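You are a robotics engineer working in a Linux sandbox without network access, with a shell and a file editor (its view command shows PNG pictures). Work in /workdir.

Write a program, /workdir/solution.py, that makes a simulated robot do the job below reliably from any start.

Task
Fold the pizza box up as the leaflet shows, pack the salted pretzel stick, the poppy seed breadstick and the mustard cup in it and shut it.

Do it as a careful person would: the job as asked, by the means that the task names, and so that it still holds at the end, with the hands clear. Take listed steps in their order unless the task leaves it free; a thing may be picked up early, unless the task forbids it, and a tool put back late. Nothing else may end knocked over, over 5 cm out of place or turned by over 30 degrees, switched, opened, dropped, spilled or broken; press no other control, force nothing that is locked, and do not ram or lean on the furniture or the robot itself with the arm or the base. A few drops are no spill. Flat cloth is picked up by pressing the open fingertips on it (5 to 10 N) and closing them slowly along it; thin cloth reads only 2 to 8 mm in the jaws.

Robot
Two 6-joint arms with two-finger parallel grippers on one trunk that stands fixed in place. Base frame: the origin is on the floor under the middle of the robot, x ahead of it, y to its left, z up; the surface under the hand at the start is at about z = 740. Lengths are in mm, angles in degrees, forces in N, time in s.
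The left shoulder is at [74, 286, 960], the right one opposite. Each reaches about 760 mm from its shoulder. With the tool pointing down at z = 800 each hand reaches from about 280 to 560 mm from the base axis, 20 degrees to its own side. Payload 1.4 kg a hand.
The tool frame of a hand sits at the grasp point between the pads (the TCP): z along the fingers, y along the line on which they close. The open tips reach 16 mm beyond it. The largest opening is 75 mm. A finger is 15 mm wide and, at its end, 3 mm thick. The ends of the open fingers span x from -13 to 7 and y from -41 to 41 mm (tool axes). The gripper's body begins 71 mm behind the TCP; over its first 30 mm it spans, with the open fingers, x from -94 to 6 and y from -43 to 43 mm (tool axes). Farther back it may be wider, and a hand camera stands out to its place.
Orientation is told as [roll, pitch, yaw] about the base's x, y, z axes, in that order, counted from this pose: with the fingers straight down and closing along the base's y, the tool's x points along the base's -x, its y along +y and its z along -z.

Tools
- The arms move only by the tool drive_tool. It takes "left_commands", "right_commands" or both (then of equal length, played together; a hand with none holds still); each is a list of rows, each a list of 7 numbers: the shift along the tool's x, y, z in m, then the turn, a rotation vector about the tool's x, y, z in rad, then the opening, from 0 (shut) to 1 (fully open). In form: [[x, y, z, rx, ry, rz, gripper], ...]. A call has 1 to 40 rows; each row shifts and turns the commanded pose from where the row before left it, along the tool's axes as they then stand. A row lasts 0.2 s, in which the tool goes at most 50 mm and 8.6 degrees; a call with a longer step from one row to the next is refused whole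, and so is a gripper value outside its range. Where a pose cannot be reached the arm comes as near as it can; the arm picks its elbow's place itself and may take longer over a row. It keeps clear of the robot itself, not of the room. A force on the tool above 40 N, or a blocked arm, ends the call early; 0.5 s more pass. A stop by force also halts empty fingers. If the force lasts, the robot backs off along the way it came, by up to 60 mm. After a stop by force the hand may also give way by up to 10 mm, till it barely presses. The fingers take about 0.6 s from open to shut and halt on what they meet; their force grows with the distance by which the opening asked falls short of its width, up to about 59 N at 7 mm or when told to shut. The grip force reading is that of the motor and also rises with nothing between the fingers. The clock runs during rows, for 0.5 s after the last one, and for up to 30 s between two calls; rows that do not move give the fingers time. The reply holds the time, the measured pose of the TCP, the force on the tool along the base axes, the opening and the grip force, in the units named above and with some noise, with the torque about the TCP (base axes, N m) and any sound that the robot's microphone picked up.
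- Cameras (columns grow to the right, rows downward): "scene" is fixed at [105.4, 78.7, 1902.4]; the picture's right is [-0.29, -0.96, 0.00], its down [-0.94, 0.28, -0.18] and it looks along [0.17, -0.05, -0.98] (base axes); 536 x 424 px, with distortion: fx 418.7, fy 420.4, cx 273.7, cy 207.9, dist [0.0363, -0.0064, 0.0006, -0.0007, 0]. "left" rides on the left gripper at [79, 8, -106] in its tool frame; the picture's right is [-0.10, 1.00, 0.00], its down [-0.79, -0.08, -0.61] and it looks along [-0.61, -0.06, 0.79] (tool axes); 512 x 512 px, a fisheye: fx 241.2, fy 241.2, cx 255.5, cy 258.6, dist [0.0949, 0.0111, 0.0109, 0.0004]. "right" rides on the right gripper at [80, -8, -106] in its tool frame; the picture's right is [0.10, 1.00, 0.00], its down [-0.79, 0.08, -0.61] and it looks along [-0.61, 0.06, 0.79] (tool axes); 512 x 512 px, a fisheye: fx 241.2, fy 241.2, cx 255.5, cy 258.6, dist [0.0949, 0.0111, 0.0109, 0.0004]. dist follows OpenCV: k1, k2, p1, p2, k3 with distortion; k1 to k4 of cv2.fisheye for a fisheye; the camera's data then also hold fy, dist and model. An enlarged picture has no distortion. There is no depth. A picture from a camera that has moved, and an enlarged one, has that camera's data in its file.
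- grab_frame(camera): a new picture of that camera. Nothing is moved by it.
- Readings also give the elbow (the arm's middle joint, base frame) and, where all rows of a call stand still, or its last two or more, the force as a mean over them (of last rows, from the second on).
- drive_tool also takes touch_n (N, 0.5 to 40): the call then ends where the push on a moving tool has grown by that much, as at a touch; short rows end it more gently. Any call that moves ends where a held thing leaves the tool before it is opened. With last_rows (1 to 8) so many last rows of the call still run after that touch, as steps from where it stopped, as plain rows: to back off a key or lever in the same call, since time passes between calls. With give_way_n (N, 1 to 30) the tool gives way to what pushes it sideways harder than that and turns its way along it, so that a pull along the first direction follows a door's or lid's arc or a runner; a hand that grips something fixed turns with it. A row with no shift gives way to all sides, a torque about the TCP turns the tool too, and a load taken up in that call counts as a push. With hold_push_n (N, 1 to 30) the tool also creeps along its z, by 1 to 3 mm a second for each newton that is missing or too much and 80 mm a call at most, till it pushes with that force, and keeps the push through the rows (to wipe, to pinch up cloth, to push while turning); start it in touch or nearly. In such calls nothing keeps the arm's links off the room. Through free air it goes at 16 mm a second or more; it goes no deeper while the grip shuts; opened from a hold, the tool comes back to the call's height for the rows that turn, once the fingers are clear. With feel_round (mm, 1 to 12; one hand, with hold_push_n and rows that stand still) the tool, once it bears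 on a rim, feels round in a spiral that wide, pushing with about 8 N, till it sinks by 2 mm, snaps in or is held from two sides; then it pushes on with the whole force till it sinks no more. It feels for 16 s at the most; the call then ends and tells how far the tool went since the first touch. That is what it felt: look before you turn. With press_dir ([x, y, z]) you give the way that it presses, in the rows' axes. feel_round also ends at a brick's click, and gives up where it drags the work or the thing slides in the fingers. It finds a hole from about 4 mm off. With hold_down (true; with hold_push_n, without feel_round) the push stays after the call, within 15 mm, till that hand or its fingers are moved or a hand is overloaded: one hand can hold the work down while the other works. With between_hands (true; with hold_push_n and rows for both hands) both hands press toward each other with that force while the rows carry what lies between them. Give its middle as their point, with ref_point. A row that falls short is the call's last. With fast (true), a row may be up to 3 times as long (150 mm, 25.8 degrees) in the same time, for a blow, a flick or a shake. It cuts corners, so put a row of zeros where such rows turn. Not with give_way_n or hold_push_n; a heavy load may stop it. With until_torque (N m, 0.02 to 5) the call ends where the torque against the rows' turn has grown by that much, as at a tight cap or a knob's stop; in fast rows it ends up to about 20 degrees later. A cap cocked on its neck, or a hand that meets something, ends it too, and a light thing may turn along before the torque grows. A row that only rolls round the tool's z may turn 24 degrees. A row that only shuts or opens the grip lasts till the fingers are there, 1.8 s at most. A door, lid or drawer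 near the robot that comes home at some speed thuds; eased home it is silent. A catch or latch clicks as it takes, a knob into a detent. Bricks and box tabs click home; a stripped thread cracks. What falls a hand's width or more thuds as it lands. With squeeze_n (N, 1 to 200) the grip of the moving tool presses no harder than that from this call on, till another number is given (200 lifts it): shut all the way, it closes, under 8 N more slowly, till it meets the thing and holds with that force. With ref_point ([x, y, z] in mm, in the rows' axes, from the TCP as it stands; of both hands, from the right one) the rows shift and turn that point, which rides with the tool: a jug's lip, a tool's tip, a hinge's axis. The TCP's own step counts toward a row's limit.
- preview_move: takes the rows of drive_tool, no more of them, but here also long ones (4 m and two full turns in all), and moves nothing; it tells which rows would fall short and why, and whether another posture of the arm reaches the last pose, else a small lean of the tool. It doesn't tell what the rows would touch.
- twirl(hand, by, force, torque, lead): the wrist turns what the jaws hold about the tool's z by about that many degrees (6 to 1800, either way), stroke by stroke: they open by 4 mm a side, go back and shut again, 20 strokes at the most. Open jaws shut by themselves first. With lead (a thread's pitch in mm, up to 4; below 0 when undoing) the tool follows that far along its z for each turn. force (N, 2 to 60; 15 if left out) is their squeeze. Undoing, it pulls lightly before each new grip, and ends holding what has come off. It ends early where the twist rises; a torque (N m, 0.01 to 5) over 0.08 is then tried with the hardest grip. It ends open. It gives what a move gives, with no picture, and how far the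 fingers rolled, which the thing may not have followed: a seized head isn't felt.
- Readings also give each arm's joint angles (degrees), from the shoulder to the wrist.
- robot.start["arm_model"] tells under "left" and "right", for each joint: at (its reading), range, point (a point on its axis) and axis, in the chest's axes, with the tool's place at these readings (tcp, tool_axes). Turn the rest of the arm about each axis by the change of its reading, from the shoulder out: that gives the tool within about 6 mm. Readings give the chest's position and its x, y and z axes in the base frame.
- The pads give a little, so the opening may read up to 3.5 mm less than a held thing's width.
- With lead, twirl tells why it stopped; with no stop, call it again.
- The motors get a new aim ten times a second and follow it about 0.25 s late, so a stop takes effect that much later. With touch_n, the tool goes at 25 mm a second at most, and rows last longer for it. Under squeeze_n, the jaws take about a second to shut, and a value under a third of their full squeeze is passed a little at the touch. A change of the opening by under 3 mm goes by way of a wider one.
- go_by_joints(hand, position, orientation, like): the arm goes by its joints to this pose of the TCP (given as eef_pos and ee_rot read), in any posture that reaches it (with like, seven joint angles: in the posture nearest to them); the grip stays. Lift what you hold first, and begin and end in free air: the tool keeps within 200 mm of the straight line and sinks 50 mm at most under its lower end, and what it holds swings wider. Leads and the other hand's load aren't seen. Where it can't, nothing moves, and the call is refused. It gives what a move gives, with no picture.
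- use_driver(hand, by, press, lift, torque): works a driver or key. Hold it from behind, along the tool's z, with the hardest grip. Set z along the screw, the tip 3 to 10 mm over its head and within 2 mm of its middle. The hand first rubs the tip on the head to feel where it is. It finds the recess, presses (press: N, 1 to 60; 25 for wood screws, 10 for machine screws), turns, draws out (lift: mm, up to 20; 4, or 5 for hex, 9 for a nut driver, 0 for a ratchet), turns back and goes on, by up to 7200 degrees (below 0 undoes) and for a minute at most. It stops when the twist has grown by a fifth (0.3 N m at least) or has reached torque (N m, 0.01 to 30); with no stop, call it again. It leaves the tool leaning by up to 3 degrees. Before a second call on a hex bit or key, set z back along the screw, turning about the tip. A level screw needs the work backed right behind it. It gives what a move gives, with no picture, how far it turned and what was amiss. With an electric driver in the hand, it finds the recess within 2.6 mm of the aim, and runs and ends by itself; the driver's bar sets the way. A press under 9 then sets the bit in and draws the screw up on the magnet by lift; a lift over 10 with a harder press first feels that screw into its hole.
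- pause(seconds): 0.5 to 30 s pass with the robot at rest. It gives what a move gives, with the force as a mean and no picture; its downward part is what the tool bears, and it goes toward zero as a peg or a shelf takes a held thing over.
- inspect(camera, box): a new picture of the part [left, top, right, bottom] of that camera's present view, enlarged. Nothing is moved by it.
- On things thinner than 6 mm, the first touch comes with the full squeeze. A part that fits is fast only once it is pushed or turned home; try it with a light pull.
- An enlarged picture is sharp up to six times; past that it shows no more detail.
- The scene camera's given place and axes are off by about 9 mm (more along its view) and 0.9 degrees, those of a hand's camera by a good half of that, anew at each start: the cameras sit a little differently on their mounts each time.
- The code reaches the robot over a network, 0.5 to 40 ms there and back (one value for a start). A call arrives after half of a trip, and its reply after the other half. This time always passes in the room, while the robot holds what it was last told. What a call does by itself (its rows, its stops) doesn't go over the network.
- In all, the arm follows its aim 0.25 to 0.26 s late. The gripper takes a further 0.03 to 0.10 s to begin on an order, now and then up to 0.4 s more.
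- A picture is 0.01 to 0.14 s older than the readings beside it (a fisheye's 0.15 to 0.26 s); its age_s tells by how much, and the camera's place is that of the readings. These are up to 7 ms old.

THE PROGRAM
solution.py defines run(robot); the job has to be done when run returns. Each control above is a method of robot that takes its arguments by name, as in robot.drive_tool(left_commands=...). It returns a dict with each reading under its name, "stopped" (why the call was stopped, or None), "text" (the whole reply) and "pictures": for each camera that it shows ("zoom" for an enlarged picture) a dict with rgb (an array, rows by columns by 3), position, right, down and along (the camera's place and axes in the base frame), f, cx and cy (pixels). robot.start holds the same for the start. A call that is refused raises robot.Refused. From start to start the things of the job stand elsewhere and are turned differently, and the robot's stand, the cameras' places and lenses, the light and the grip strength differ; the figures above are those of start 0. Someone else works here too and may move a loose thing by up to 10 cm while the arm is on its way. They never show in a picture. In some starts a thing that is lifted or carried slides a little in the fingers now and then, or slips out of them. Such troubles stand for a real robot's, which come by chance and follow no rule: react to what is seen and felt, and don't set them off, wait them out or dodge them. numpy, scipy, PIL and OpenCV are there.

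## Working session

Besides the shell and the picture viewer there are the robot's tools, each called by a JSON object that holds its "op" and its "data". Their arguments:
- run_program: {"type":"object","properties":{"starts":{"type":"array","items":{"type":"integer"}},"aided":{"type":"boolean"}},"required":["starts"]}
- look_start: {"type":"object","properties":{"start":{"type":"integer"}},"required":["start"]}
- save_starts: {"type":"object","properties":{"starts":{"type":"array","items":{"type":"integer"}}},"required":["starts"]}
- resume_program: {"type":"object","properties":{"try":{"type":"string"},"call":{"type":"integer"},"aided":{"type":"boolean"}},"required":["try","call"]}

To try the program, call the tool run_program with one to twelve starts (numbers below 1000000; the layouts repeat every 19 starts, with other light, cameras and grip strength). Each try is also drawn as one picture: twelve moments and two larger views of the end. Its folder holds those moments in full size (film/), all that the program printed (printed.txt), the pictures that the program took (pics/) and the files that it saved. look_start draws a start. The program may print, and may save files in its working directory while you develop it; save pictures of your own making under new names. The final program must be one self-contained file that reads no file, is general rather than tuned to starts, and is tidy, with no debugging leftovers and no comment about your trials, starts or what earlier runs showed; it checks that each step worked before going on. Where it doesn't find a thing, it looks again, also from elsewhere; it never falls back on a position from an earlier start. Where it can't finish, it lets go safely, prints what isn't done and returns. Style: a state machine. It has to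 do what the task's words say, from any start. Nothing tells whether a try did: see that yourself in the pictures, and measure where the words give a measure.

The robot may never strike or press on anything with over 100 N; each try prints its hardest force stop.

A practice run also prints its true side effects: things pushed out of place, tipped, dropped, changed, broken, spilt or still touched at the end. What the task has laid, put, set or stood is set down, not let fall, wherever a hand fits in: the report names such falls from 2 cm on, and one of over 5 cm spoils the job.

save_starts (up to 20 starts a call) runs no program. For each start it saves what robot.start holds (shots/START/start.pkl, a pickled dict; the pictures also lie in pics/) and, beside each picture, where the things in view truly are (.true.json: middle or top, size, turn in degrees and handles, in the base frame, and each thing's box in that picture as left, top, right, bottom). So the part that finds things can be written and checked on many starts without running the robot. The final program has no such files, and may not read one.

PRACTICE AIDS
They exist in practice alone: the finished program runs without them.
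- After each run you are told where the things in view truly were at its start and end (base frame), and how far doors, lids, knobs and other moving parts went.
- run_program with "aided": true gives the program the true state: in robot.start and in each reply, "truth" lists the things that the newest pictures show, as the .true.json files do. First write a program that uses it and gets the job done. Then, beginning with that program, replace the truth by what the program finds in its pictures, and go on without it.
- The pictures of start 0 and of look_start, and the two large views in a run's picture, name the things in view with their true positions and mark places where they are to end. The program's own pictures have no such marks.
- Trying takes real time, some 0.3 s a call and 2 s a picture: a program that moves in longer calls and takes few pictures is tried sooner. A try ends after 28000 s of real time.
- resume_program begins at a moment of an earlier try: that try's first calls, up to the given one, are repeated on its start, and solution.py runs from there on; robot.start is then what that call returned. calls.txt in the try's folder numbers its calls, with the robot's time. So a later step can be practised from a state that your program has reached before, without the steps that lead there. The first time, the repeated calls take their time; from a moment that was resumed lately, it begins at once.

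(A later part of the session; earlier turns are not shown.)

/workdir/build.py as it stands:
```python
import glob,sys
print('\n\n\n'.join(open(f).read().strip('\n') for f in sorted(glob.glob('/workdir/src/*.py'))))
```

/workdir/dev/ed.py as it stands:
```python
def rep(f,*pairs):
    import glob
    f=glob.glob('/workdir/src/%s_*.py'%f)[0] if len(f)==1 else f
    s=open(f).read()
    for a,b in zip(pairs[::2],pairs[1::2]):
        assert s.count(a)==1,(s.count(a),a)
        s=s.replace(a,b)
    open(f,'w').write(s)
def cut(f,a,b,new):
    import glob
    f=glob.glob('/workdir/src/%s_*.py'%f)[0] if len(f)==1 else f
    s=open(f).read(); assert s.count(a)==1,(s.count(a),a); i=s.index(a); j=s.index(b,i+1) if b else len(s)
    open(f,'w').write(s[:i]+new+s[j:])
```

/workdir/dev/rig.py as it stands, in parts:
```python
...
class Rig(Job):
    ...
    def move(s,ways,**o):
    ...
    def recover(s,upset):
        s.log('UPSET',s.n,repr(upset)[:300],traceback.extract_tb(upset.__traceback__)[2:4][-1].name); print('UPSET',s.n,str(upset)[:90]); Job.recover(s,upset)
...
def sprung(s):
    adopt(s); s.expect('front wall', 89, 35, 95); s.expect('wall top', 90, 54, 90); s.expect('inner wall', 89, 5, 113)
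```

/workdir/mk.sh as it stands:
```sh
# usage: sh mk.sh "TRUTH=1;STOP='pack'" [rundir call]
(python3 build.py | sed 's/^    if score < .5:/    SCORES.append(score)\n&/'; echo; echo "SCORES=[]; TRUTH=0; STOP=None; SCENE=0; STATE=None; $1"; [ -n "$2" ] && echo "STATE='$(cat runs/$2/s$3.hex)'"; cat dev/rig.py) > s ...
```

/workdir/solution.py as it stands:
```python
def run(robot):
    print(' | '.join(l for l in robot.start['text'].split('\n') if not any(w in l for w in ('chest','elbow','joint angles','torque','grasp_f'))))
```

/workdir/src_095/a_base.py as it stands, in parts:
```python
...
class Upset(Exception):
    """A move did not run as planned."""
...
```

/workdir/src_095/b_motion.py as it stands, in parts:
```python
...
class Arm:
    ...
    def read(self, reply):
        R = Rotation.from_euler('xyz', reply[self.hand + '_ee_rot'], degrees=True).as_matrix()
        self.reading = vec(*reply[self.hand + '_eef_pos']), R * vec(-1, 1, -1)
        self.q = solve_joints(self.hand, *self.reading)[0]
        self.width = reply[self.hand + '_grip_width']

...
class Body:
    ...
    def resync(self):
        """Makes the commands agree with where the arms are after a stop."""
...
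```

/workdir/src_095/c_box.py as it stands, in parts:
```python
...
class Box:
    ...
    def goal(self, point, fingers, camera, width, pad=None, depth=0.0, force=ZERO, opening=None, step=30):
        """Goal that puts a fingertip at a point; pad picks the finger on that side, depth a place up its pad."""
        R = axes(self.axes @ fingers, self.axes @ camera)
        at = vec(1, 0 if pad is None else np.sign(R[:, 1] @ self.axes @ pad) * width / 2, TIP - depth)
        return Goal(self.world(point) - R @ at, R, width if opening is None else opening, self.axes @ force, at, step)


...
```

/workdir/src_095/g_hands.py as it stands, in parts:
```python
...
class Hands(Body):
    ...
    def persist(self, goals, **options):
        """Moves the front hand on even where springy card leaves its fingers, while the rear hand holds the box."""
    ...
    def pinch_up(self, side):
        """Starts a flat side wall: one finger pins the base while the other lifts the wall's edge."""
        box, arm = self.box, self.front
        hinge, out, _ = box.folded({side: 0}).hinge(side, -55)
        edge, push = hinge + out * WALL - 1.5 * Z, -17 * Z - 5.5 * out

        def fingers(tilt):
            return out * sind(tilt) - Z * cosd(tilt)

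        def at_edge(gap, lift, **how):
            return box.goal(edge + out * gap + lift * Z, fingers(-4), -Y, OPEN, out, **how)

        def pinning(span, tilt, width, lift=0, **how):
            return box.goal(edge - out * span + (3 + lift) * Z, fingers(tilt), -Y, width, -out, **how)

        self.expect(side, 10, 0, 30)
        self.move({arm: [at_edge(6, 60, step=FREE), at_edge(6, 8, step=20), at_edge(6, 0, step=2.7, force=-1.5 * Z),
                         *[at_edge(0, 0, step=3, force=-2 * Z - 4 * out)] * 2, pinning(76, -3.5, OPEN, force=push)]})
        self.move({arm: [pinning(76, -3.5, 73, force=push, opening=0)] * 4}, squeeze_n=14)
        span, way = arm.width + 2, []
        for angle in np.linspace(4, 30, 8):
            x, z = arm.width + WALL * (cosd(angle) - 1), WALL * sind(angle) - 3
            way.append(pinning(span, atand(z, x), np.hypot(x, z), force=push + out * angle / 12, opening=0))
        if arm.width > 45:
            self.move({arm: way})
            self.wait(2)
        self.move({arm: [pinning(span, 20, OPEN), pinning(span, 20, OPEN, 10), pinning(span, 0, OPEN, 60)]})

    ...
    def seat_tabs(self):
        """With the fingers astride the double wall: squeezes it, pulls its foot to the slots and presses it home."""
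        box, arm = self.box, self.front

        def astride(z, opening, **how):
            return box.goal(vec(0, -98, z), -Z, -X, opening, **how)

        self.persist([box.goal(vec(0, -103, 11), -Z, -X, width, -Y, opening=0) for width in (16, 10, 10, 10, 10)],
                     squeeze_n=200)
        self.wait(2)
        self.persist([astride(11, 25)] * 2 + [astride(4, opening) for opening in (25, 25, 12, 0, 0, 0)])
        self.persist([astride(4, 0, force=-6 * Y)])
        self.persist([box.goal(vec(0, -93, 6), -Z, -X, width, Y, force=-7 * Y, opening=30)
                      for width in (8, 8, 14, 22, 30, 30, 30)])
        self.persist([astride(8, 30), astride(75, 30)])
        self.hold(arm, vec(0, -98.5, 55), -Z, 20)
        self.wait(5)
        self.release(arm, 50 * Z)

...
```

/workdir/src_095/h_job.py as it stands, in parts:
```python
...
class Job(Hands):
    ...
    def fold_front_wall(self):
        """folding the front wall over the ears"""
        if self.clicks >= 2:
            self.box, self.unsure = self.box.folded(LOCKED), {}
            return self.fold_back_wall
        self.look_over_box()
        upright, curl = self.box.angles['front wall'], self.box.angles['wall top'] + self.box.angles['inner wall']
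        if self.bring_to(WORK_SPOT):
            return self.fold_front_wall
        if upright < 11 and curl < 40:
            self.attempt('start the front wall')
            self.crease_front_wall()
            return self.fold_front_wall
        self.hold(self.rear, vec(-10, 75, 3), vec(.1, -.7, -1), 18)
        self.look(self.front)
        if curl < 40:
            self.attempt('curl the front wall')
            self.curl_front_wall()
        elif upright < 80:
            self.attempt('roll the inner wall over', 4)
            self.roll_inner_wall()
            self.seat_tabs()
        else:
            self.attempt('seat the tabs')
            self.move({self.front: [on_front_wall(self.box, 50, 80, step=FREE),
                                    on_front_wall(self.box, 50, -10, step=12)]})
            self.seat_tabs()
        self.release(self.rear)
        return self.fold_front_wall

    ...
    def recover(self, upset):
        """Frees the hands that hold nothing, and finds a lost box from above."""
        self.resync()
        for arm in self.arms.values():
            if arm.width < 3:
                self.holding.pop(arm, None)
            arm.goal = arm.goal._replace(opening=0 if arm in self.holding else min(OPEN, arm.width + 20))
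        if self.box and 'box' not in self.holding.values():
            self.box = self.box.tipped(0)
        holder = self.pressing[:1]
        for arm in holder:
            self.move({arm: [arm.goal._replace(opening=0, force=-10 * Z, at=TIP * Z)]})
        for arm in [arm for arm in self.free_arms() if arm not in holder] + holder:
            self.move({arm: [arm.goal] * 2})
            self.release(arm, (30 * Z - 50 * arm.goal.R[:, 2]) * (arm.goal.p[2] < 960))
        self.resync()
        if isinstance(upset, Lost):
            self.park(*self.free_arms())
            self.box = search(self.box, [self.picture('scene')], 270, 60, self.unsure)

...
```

{"op": "resume_program", "data": {"try": "095_start69", "call": 401}}

```text
start 69: the program ran to its end; ended at 475 s after 0 calls; force stops 1, the hardest at 40 N; side effects: snack box front is still touched; snack box roll is still touched; snack box inner is still touched; picture: runs/102_start69/film.png
truly, at the start (base frame, mm): pizza box middle [417.0, -61.0, 741.0], turned 6.0 degrees; salted pretzel stick middle [316.0, -386.0, 766.0], turned 55.0 degrees; pizza box inside top [417.0, -59.0, 743.0], turned 6.0 degrees; poppy seed breadstick middle [372.0, -429.0, 766.0], turned 50.0 degrees; mustard cup middle [230.0, 421.0, 755.0], turned 170.0 degrees; pizza box left back ear middle [283.0, 53.0, 741.0], turned to 0.0 degrees (shut 90.0, open 0.0); pizza box left lid wing middle [281.0, 179.0, 741.0], turned to 0.0 degrees (shut 90.0, open 0.0); pizza box left side middle [296.0, -73.0, 741.0], turned to 0.0 degrees (shut 90.0, open 0.0); pizza box back wall middle [405.0, 66.0, 741.0], turned to -0.0 degrees (shut 90.0, open 0.0); pizza box left front ear middle [309.0, -200.0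, 741.0], turned to -0.0 degrees (shut 90.0, open 0.0); pizza box lid middle [393.0, 187.0, 741.0], turned to 0.0 degrees (shut 90.0, open 0.0); pizza box wall top middle [433.0, -217.0, 741.0], turned to -0.0 degrees (shut 90.0, open 0.0); pizza box front wall middle [430.0, -188.0, 741.0], turned to -0.0 degrees (shut 90.0, open 0.0); pizza box inner wall middle [436.0, -245.0, 741.0], turned to 0.0 degrees (shut 90.0, open 0.0); white serving board middle [344.0, -408.0, 746.0], turned -37.0 degrees; pizza box right back ear middle [526.0, 77.0, 741.0], turned to 0.0 degrees (shut 90.0, open 0.0)
truly, at the end (base frame, mm): pizza box middle [389.0, -111.0, 871.0], turned -1.0 degrees; salted pretzel stick middle [316.0, -386.0, 766.0], turned 55.0 degrees; pizza box inside top [389.0, -109.0, 873.0], turned -1.0 degrees; poppy seed breadstick middle [372.0, -429.0, 766.0], turned 50.0 degrees; mustard cup middle [230.0, 421.0, 755.0], turned 170.0 degrees; pizza box inner wall middle [388.0, -202.0, 909.0], turned to 127.2 degrees (shut 90.0, open 0.0); pizza box wall top middle [388.0, -225.0, 914.0], turned to -5.1 degrees (shut 90.0, open 0.0); pizza box front wall middle [388.0, -218.0, 886.0], turned to 81.9 degrees (shut 90.0, open 0.0); pizza box lid middle [393.0, 138.0, 880.0], turned to -2.2 degrees (shut 90.0, open 0.0); pizza box left front ear middle [320.0, -211.0, 888.0], turned to 89.0 degrees (shut 90.0, open 0.0); pizza box back wall middle [391.0, 16.0, 882.0], turned to -5.0 degrees (shut 90.0, open 0.0); pizza box left back ear middle [322.0, -15.0, 907.0], turned to 89.9 degrees (shut 90.0, open 0.0); pizza box left lid wing middle [281.0, 143.0, 880.0], turned to 0.1 degrees (shut 90.0, open 0.0); pizza box right back ear middle [459.0,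 -18.0, 907.0], turned to 93.1 degrees (shut 90.0, open 0.0); pizza box right lid wing middle [505.0, 140.0, 879.0], turned to 0.1 degrees (shut 90.0, open 0.0); pizza box left side middle [292.0, -112.0, 897.0], turned to 88.9 degrees (shut 90.0, open 0.0)
truly, parts that move: pizza box left back ear turns from 90 (shut) to 0 (open) degrees: 0 at the start, 0 to 90.1 on the way, 89.9 at the end; pizza box left lid wing turns from 90 (shut) to 0 (open) degrees: 0 at the start, 0 to 0.1 on the way, 0.1 at the end; pizza box left side turns from 90 (shut) to 0 (open) degrees: 0 at the start, 0 to 88.9 on the way, 88.9 at the end; pizza box back wall turns from 90 (shut) to 0 (open) degrees: -0 at the start, -5 to 16.2 on the way, -5 at the end; pizza box left front ear turns from 90 (shut) to 0 (open) degrees: -0 at the start, -0 to 89.5 on the way, 89 at the end; pizza box lid turns from 90 (shut) to 0 (open) degrees: 0 at the start, -2.2 to 4.9 on the way, -2.2 at the end; pizza box wall top turns from 90 (shut) to 0 (open) degrees: -0 at the start, -5.1 to 59.7 on the way, -5.1 at the end; pizza box front wall turns from 90 (shut) to 0 (open) degrees: -0 at the start, -0 to 88.6 on the way, 81.9 at the end
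time: 475.1 | left_eef_pos: [390.5, 82.8, 914.2] | left_ee_rot: [-15.8, -1.0, 0.6] | left_ft_force: [-3.7, 1.8, -0.9] | left_mean force: [-2.55, 1.54, -1.03] | left_grip_width: 0.0 | right_eef_pos: [387.9, -202.9, 904.1] | right_ee_rot: [11.2, 0.8, 4.1] | right_ft_force: [3.5, 0.6, -2.3] | right_mean force: [2.5, 1.2, -1.96] | right_grip_width: 42.2 | left joints allow a turn about the tool's z of: [150.0, -90.0] | right joints allow a turn about the tool's z of: [110.0, -130.0] | stops so far: 1, the hardest at 40 N
```

```bash
cd /workdir && cat > e.py <<'E'
exec(open('dev/ed.py').read())
rep('g','''squeezes it, pulls its foot to the slots and presses it home."""''','''squeezes it, strokes the tabs into the slots, presses them home."""''',
"""[astride(4, opening) for opening in (25, 25, 12, 0, 0, 0)])
        self.persist([astride(4, 0, force=-6 * Y)])
        self.persist([box.goal(vec(0, -93, 6), -Z, -X, width, Y, force=-7 * Y, opening=30)
                      for width in (8, 8, 14, 22, 30, 30, 30)])
""","""[astride(11, opening) for opening in (25, 12, 0, 0, 0)])
        self.persist([astride(11, 0, force=stroke)])
        self.persist([box.goal(vec(0, -93, 9), -Z, -X, width, Y, force=stroke, opening=30)
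                      for width in (8, 8, 14, 22, 30, 30, 30, 30, 30)])
""","""        box, arm = self.box, self.front

        def astride(z,""","""        box, arm, stroke = self.box, self.front, vec(0, -5.5, -4)

        def astride(z,""")
rep('h',"""            arm.goal = arm.goal._replace(opening=0 if arm in self.holding else min(OPEN, arm.width + 20))
""","""            opening = OPEN if self.pressing and arm not in self.pressing else min(OPEN, arm.width + 20)
            arm.goal = arm.goal._replace(opening=0 if arm in self.holding else opening)
""","vec(.1, -.7, -1), 18)","vec(.1, -.7, -1), 18 if curl < 40 else 14)")
E
python3 e.py; cat >> dev/rig.py <<'E'
def at_roll(s,F=14):
    sprung(s); s.box=Box(387,-46.5,.5,s.box.angles); g=s.rear.goal._replace(opening=0,force=-F*Z,at=TIP*Z); s.move({s.rear:[g,g]}); s.pressing=[s.rear]; s.seat_tabs()
def spikes(s):
    for F in (14,18,22,26,30):
        for k in range(3):
            try:
                g=s.rear.goal._replace(opening=0,force=-F*Z,at=TIP*Z); s.move({s.rear:[g,g]})
                G=lambda z,o:s.box.goal(vec(0,-98,z),-Z,-X,o)
                if k==0 and F==14: s.move({s.front:[G(90,30)]*3+[G(11,30)]})
                s.move({s.front:[G(11,o) for o in (25,12,0,0,0,0,30,30,30,30)]})
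            except Upset as e: s.resync()
    s.move({s.front:[G(90,30)]})
E
sh mk.sh "SCENE=1;STOP='fold_back_wall';HOOK='at_roll(s);spikes(s);s.release(s.rear)'" 096_start69 307
```

```text
(no output)
```

{"op": "resume_program", "data": {"try": "095_start69", "call": 343, "aided": true}}

```text
start 69: the program ran to its end; ended at 508 s after 86 calls; force stops 0; side effects: none; picture: runs/103_start69/film.png
truly, at the start (base frame, mm): pizza box middle [417.0, -61.0, 741.0], turned 6.0 degrees; salted pretzel stick middle [316.0, -386.0, 766.0], turned 55.0 degrees; pizza box inside top [417.0, -59.0, 743.0], turned 6.0 degrees; poppy seed breadstick middle [372.0, -429.0, 766.0], turned 50.0 degrees; mustard cup middle [230.0, 421.0, 755.0], turned 170.0 degrees; pizza box left back ear middle [283.0, 53.0, 741.0], turned to 0.0 degrees (shut 90.0, open 0.0); pizza box left lid wing middle [281.0, 179.0, 741.0], turned to 0.0 degrees (shut 90.0, open 0.0); pizza box left side middle [296.0, -73.0, 741.0], turned to 0.0 degrees (shut 90.0, open 0.0); pizza box back wall middle [405.0, 66.0, 741.0], turned to -0.0 degrees (shut 90.0, open 0.0); pizza box left front ear middle [309.0, -200.0, 741.0], turned to -0.0 degrees (shut 90.0, open 0.0); pizza box lid middle [393.0, 187.0, 741.0], turned to 0.0 degrees (shut 90.0, open 0.0); pizza box wall top middle [433.0, -217.0, 741.0], turned to -0.0 degrees (shut 90.0, open 0.0); pizza box front wall middle [430.0, -188.0, 741.0], turned to -0.0 degrees (shut 90.0, open 0.0); pizza box inner wall middle [436.0, -245.0, 741.0], turned to 0.0 degrees (shut 90.0, open 0.0); white serving board middle [344.0, -408.0, 746.0], turned -37.0 degrees; pizza box right back ear middle [526.0, 77.0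, 741.0], turned to 0.0 degrees (shut 90.0, open 0.0)
truly, at the end (base frame, mm): pizza box middle [388.0, -55.0, 741.0], turned 0.0 degrees; salted pretzel stick middle [316.0, -386.0, 766.0], turned 55.0 degrees; pizza box inside top [388.0, -54.0, 743.0], turned 0.0 degrees; poppy seed breadstick middle [372.0, -429.0, 766.0], turned 50.0 degrees; mustard cup middle [230.0, 421.0, 755.0], turned 170.0 degrees; pizza box wall top middle [387.0, -154.0, 793.0], turned to 82.0 degrees (shut 90.0, open 0.0); pizza box inner wall middle [387.0, -150.0, 768.0], turned to 97.1 degrees (shut 90.0, open 0.0); pizza box front wall middle [387.0, -157.0, 767.0], turned to 89.5 degrees (shut 90.0, open 0.0); pizza box left back ear middle [320.0, 43.0, 768.0], turned to 90.1 degrees (shut 90.0, open 0.0); pizza box back wall middle [388.0, 72.0, 742.0], turned to 0.0 degrees (shut 90.0, open 0.0); pizza box right back ear middle [457.0, 41.0, 767.0], turned to 93.1 degrees (shut 90.0, open 0.0); pizza box left front ear middle [319.0, -153.0, 768.0], turned to 89.6 degrees (shut 90.0, open 0.0); pizza box left side middle [291.0, -55.0, 767.0], turned to 89.0 degrees (shut 90.0, open 0.0); pizza box right side middle [485.0, -56.0, 767.0], turned to 89.0 degrees (shut 90.0, open 0.0); pizza box lid middle [389.0, 194.0, 742.0], turned to -0.0 degrees (shut 90.0, open 0.0); pizza box left lid wing middle [277.0, 198.0, 742.0], turned to 0.1 degrees (shut 90.0, open 0.0)
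truly, parts that move: pizza box left back ear turns from 90 (shut) to 0 (open) degrees: 0 at the start, 0 to 90.2 on the way, 90.1 at the end; pizza box left lid wing turns from 90 (shut) to 0 (open) degrees: 0 at the start, 0 to 0.1 on the way, 0.1 at the end; pizza box left side turns from 90 (shut) to 0 (open) degrees: 0 at the start, 0 to 89.8 on the way, 89 at the end; pizza box back wall turns from 90 (shut) to 0 (open) degrees: -0 at the start, -0 to 0.2 on the way, 0 at the end; pizza box left front ear turns from 90 (shut) to 0 (open) degrees: -0 at the start, -0 to 89.6 on the way, 89.6 at the end; pizza box lid turns from 90 (shut) to 0 (open) degrees: 0 at the start, -0.2 to 0 on the way, -0 at the end; pizza box wall top turns from 90 (shut) to 0 (open) degrees: -0 at the start, -0 to 95.4 on the way, 82 at the end; pizza box front wall turns from 90 (shut) to 0 (open) degrees: -0 at the start, -0 to 90 on the way, 89.5 at the end
dict_values([1]) t 508 cpu 0 clicks 2
```

```bash
cd /workdir && cut -c1-150 runs/103_start69/log.txt
```

```text
 311 at_roll l(-14 73 5) L(1 2 1) F(0 1 -14)16 w0.0 nbe=90 ns=90 nfe=90 top=95 fw=89 in=65 fbe=93 fs=90 ffe=83 box=(388, -54, 0, 0)
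 313 seat_tab r(1 -104 14) L(-1 1 -3) F(0 0 -1)2 w8.5 H15 ns=88 top=71 in=109 fs=88
 316 seat_tab r(1 -100 14) L(-1 2 -3) F(0 0 -1)2 w8.5 H16 
 318 seat_tab r(0 -99 14) L(0 1 -3) F(0 -5 -5)11 w8.5 H15 
 320 seat_tab r(-2 -96 3) L(2 3 6) F(0 -5 -1)8 w30.9 H15 top=78 in=102
 322 seat_tab r(0 -95 77) L(0 -3 -2) F(0 0 -1)3 w30.3 H16 
 !! 324 ['heard: click, click']
 324 hold r(-2 -97 56) L(2 -2 -1) F(0 0 -20)22 w0.0 H16 top=84 in=95
 327 release r(-1 -93 106) L(0 -4 -1) F(0 -1 -1)2 w0.0 H16 top=87 in=92
 329 spikes l(-14 73 5) L(1 2 0) F(0 1 -14)17 w0.0 
 331 spikes r(-2 -94 11) L(2 -4 0) F(0 -1 0)2 w29.9 H16 
 333 spikes r(-4 -97 9) L(4 -1 2) F(0 0 1)1 w29.6 H16 
 335 spikes l(-14 73 5) L(1 2 0) F(0 1 -14)16 w0.0 
 337 spikes r(-3 -98 9) L(3 0 2) F(0 0 1)1 w29.6 H16 top=85 in=94
 339 spikes l(-14 73 5) L(1 2 0) F(0 1 -14)15 w0.0 
 341 spikes r(-4 -98 10) L(4 0 1) F(0 0 1)3 w29.6 H17 
 343 spikes l(-15 73 5) L(2 2 1) F(0 1 -18)19 w0.0 
 345 spikes r(-3 -98 9) L(3 0 2) F(0 0 1)1 w29.6 H20 
 347 spikes l(-16 73 5) L(3 2 1) F(0 1 -18)19 w0.0 
 349 spikes r(-3 -98 9) L(3 0 2) F(0 0 1)1 w29.6 H19 
 351 spikes l(-16 73 5) L(3 2 1) F(0 1 -18)19 w0.0 
 353 spikes r(-4 -98 9) L(4 0 2) F(0 0 1)2 w29.6 H19 in=96
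 355 spikes l(-17 73 4) L(4 2 1) F(0 1 -20)22 w0.0 
 357 spikes r(-3 -98 9) L(3 0 2) F(0 0 1)2 w29.6 H22 top=83
 359 spikes l(-17 74 4) L(4 1 1) F(0 1 -20)22 w0.0 
 361 spikes r(-3 -98 8) L(3 0 3) F(0 0 1)2 w29.6 H22 
 363 spikes l(-17 74 4) L(4 1 1) F(0 1 -20)22 w0.0 
 365 spikes r(-4 -98 9) L(4 0 2) F(0 0 1)1 w29.6 H21 
 367 spikes l(-17 74 4) L(4 1 1) F(0 1 -20)22 w0.0 
 369 spikes r(-4 -98 9) L(4 0 2) F(0 0 1)1 w29.6 H22 
 371 spikes l(-17 74 4) L(4 1 1) F(0 1 -20)22 w0.0 
 373 spikes r(-4 -98 8) L(4 0 3) F(0 0 1)1 w29.6 H22 
 375 spikes l(-17 73 4) L(4 1 1) F(0 1 -20)22 w0.0 
 377 spikes r(-5 -98 8) L(5 0 3) F(0 0 2)1 w29.6 H22 
 379 spikes l(-17 74 4) L(4 1 1) F(0 1 -20)22 w0.0 
 381 spikes r(-5 -98 8) L(5 0 3) F(0 0 2)2 w29.6 H22 
 383 spikes l(-17 74 4) L(4 1 1) F(0 1 -20)22 w0.0 
 385 spikes r(-5 -98 8) L(5 0 3) F(0 0 2)1 w29.6 H22 
 387 spikes l(-17 74 4) L(4 1 1) F(0 1 -20)22 w0.0 
 389 spikes r(-5 -98 8) L(5 0 3) F(0 0 2)1 w29.6 H22 
 391 spikes r(2 -96 90) L(-2 -2 0) F(0 0 0)2 w29.6 H22 
 393 release l(-18 71 80) L(2 2 -1) F(0 1 1)4 w0.0 
== fold_front_wall 393 t=508
```

```bash
cd /workdir && cat >> dev/rig.py <<'E'
def stopped(s):
    sprung(s); s.box=Box(387,-47.5,.5,s.box.angles); s.pressing=[s.rear]; s.rear.goal=s.rear.goal._replace(opening=0); Job.recover(s,Upset('x'))
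E
sh mk.sh "SCENE=1;STOP='fold_back_wall';HOOK='stopped(s)'" 096_start69 307
```

```text
(no output)
```

{"op": "resume_program", "data": {"try": "095_start69", "call": 386, "aided": true}}

```text
start 69: the program ran to its end; ended at 525 s after 66 calls; force stops 1, the hardest at 40 N; side effects: none; picture: runs/104_start69/film.png
truly, at the start (base frame, mm): pizza box middle [417.0, -61.0, 741.0], turned 6.0 degrees; salted pretzel stick middle [316.0, -386.0, 766.0], turned 55.0 degrees; pizza box inside top [417.0, -59.0, 743.0], turned 6.0 degrees; poppy seed breadstick middle [372.0, -429.0, 766.0], turned 50.0 degrees; mustard cup middle [230.0, 421.0, 755.0], turned 170.0 degrees; pizza box left back ear middle [283.0, 53.0, 741.0], turned to 0.0 degrees (shut 90.0, open 0.0); pizza box left lid wing middle [281.0, 179.0, 741.0], turned to 0.0 degrees (shut 90.0, open 0.0); pizza box left side middle [296.0, -73.0, 741.0], turned to 0.0 degrees (shut 90.0, open 0.0); pizza box back wall middle [405.0, 66.0, 741.0], turned to -0.0 degrees (shut 90.0, open 0.0); pizza box left front ear middle [309.0, -200.0, 741.0], turned to -0.0 degrees (shut 90.0, open 0.0); pizza box lid middle [393.0, 187.0, 741.0], turned to 0.0 degrees (shut 90.0, open 0.0); pizza box wall top middle [433.0, -217.0, 741.0], turned to -0.0 degrees (shut 90.0, open 0.0); pizza box front wall middle [430.0, -188.0, 741.0], turned to -0.0 degrees (shut 90.0, open 0.0); pizza box inner wall middle [436.0, -245.0, 741.0], turned to 0.0 degrees (shut 90.0, open 0.0); white serving board middle [344.0, -408.0, 746.0], turned -37.0 degrees; pizza box right back ear middle [526.0, 77.0, 741.0], turned to 0.0 degrees (shut 90.0, open 0.0)
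truly, at the end (base frame, mm): pizza box middle [387.0, -57.0, 741.0], turned 0.0 degrees; salted pretzel stick middle [316.0, -386.0, 766.0], turned 55.0 degrees; pizza box inside top [387.0, -55.0, 743.0], turned 0.0 degrees; poppy seed breadstick middle [372.0, -429.0, 766.0], turned 50.0 degrees; mustard cup middle [230.0, 421.0, 755.0], turned 170.0 degrees; pizza box wall top middle [387.0, -155.0, 793.0], turned to 85.9 degrees (shut 90.0, open 0.0); pizza box left back ear middle [319.0, 42.0, 767.0], turned to 89.8 degrees (shut 90.0, open 0.0); pizza box inner wall middle [387.0, -152.0, 768.0], turned to 93.3 degrees (shut 90.0, open 0.0); pizza box front wall middle [387.0, -159.0, 767.0], turned to 89.5 degrees (shut 90.0, open 0.0); pizza box back wall middle [388.0, 70.0, 742.0], turned to 0.1 degrees (shut 90.0, open 0.0); pizza box right back ear middle [456.0, 39.0, 767.0], turned to 93.0 degrees (shut 90.0, open 0.0); pizza box right front ear middle [454.0, -156.0, 768.0], turned to 89.6 degrees (shut 90.0, open 0.0); pizza box left front ear middle [319.0, -155.0, 768.0], turned to 89.6 degrees (shut 90.0, open 0.0); pizza box left side middle [290.0, -56.0, 767.0], turned to 89.0 degrees (shut 90.0, open 0.0); pizza box right side middle [484.0, -57.0, 767.0], turned to 89.0 degrees (shut 90.0, open 0.0); pizza box lid middle [389.0, 192.0, 742.0], turned to -0.1 degrees (shut 90.0, open 0.0)
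truly, parts that move: pizza box left back ear turns from 90 (shut) to 0 (open) degrees: 0 at the start, 0 to 90.1 on the way, 89.8 at the end; pizza box left lid wing turns from 90 (shut) to 0 (open) degrees: 0 at the start, 0 to 0.1 on the way, 0.1 at the end; pizza box left side turns from 90 (shut) to 0 (open) degrees: 0 at the start, 0 to 89 on the way, 89 at the end; pizza box back wall turns from 90 (shut) to 0 (open) degrees: -0 at the start, -0.3 to 0.2 on the way, 0.1 at the end; pizza box left front ear turns from 90 (shut) to 0 (open) degrees: -0 at the start, -0 to 104.7 on the way, 89.6 at the end; pizza box lid turns from 90 (shut) to 0 (open) degrees: 0 at the start, -0.3 to 0.2 on the way, -0.1 at the end; pizza box wall top turns from 90 (shut) to 0 (open) degrees: -0 at the start, -0 to 85.9 on the way, 85.9 at the end; pizza box front wall turns from 90 (shut) to 0 (open) degrees: -0 at the start, -0 to 90.6 on the way, 89.5 at the end
dict_values([2]) t 525 cpu 3 clicks 2
```

```bash
cd /workdir && cut -c1-150 runs/104_start69/log.txt
```

```text
 312 recover l(-11 70 5) L(1 -3 5) F(0 1 -8)13 w0.0 nbe=90 ns=87 nfe=89 top=61 fw=88 in=90 fbe=93 fs=87 ffe=83 box=(388, -57, 0, 0)
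 314 recover r(-3 -90 14) L(1 1 0) F(0 0 0)5 w75.1 H10 ns=85 nfe=85 top=50 fw=61 in=61 fs=85
 316 release r(-2 -93 95) L(-1 1 -2) F(0 0 -1)5 w75.1 H11 ns=81 nfe=81 fw=53 in=59 fs=82
 318 recover l(-11 71 5) L(1 -4 5) F(0 0 -9)11 w0.0 
 320 release l(-15 104 74) L(1 -3 1) F(0 -2 -1)2 w0.0 
== fold_front_wall 320 t=473
 look 325 [385.3 -49.4 0.7] fw=51 top=37 in=71 ERR [-2.3 7. 0.9] top-12 in+12 fbe+4 | 
 327 hold l(-12 74 5) L(2 1 -2) F(0 0 -15)17 w0.0 
 look 329 [386.3 -49.3 0.7] ERR [-1.3 7.3 0.9] top-12 in+12 fbe+4 | 
 331 roll_inn r(-3 -112 41) L(3 1 1) F(0 2 0)4 w75.1 H17 nfe=98 top=45 fw=78 in=56 ffe=87
 333 roll_inn r(-3 -105 41) L(3 0 1) F(0 3 0)5 w75.1 H16 ns=83 nfe=105 top=42 fw=88 ffe=92
 335 roll_inn r(-3 -64 79) L(3 -1 0) F(0 3 0)2 w52.7 H16 nfe=95 fw=91 ffe=95
 337 roll_inn r(-2 -62 66) L(2 2 3) F(0 3 -1)3 w51.0 H17 nfe=89 fw=85 ffe=89
 339 roll_inn r(-2 -61 66) L(2 1 3) F(0 2 0)7 w51.0 H16 ns=81
 341 roll_inn r(-2 -59 54) L(2 1 4) F(0 1 -2)4 w49.3 H16 top=40 in=64
 343 roll_inn r(-2 -62 34) L(2 4 16) F(0 -1 -2)3 w48.3 H17 ns=85 top=50 in=77 fs=85
 345 roll_inn r(-2 -71 22) L(2 10 20) F(0 -2 -2)2 w46.2 H17 top=56 fw=88 in=89
 347 roll_inn r(-3 -75 19) L(3 9 14) F(0 -2 -4)6 w40.5 H17 in=94
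 349 roll_inn r(-2 -75 14) L(2 2 11) F(0 -2 -2)2 w32.0 H16 ns=87 top=60 fs=87
 351 roll_inn r(-2 -79 13) L(2 0 6) F(0 -1 -1)2 w24.1 H17 top=63 in=98
 353 roll_inn r(-2 -79 10) L(2 -1 2) F(0 0 -3)4 w24.1 H17 top=65
 355 roll_inn r(-2 -80 3) L(2 0 4) F(0 0 -2)3 w23.8 H16 top=68 in=95
 357 seat_tab r(-3 -105 3) L(3 2 8) F(0 0 3)6 w8.5 H16 fw=90 in=111
 360 seat_tab r(-2 -99 9) L(2 1 2) F(0 0 1)3 w8.8 H16 top=70
 362 seat_tab r(-3 -100 9) L(3 2 2) F(0 -5 -3)8 w8.8 H16 
 364 seat_tab r(-3 -96 3) L(3 3 6) F(0 -6 -1)9 w30.3 H17 ns=89 top=75 in=105 fs=89
 366 seat_tab r(0 -97 77) L(0 -1 -2) F(0 0 -1)5 w29.6 H16 
 !! 368 ['heard: click, click']
 368 hold r(-1 -96 55) L(1 -3 0) F(0 -1 -20)22 w0.0 H16 top=84 in=96
 371 release r(-2 -94 106) L(1 -2 -1) F(0 0 0)2 w0.0 H17 top=86 in=93
 373 release l(-14 73 79) L(0 1 1) F(0 0 -1)3 w0.0 
== fold_front_wall 373 t=525
```

```bash
cd /workdir && cat > e.py <<'E'
exec(open('dev/ed.py').read())
rep('g',"self.persist([astride(8, 30), astride(75, 30)])","self.persist([astride(8, 30), astride(8, 55), astride(8, OPEN), astride(80, OPEN)])")
rep('h',"OPEN if self.pressing and arm not in self.pressing else","OPEN if self.pressing and arm.width > 1 else")
E
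python3 e.py; python3 dev/dry.py 2>&1 | grep -v "{}" | grep -v "{'sight_from .': ([^)]*)}"; awk 'length>120' src/*.py; sh mk.sh "SCENE=0"; cat s.sh
```

```text
python3 dev/sum.py $1 | sed -E 's/Upset//g; s/<[0-9]+ \[.stopped[^>]*>//g; s/ \(array\(\[[0-9]?//g' | cut -c5-${2:-700}
```

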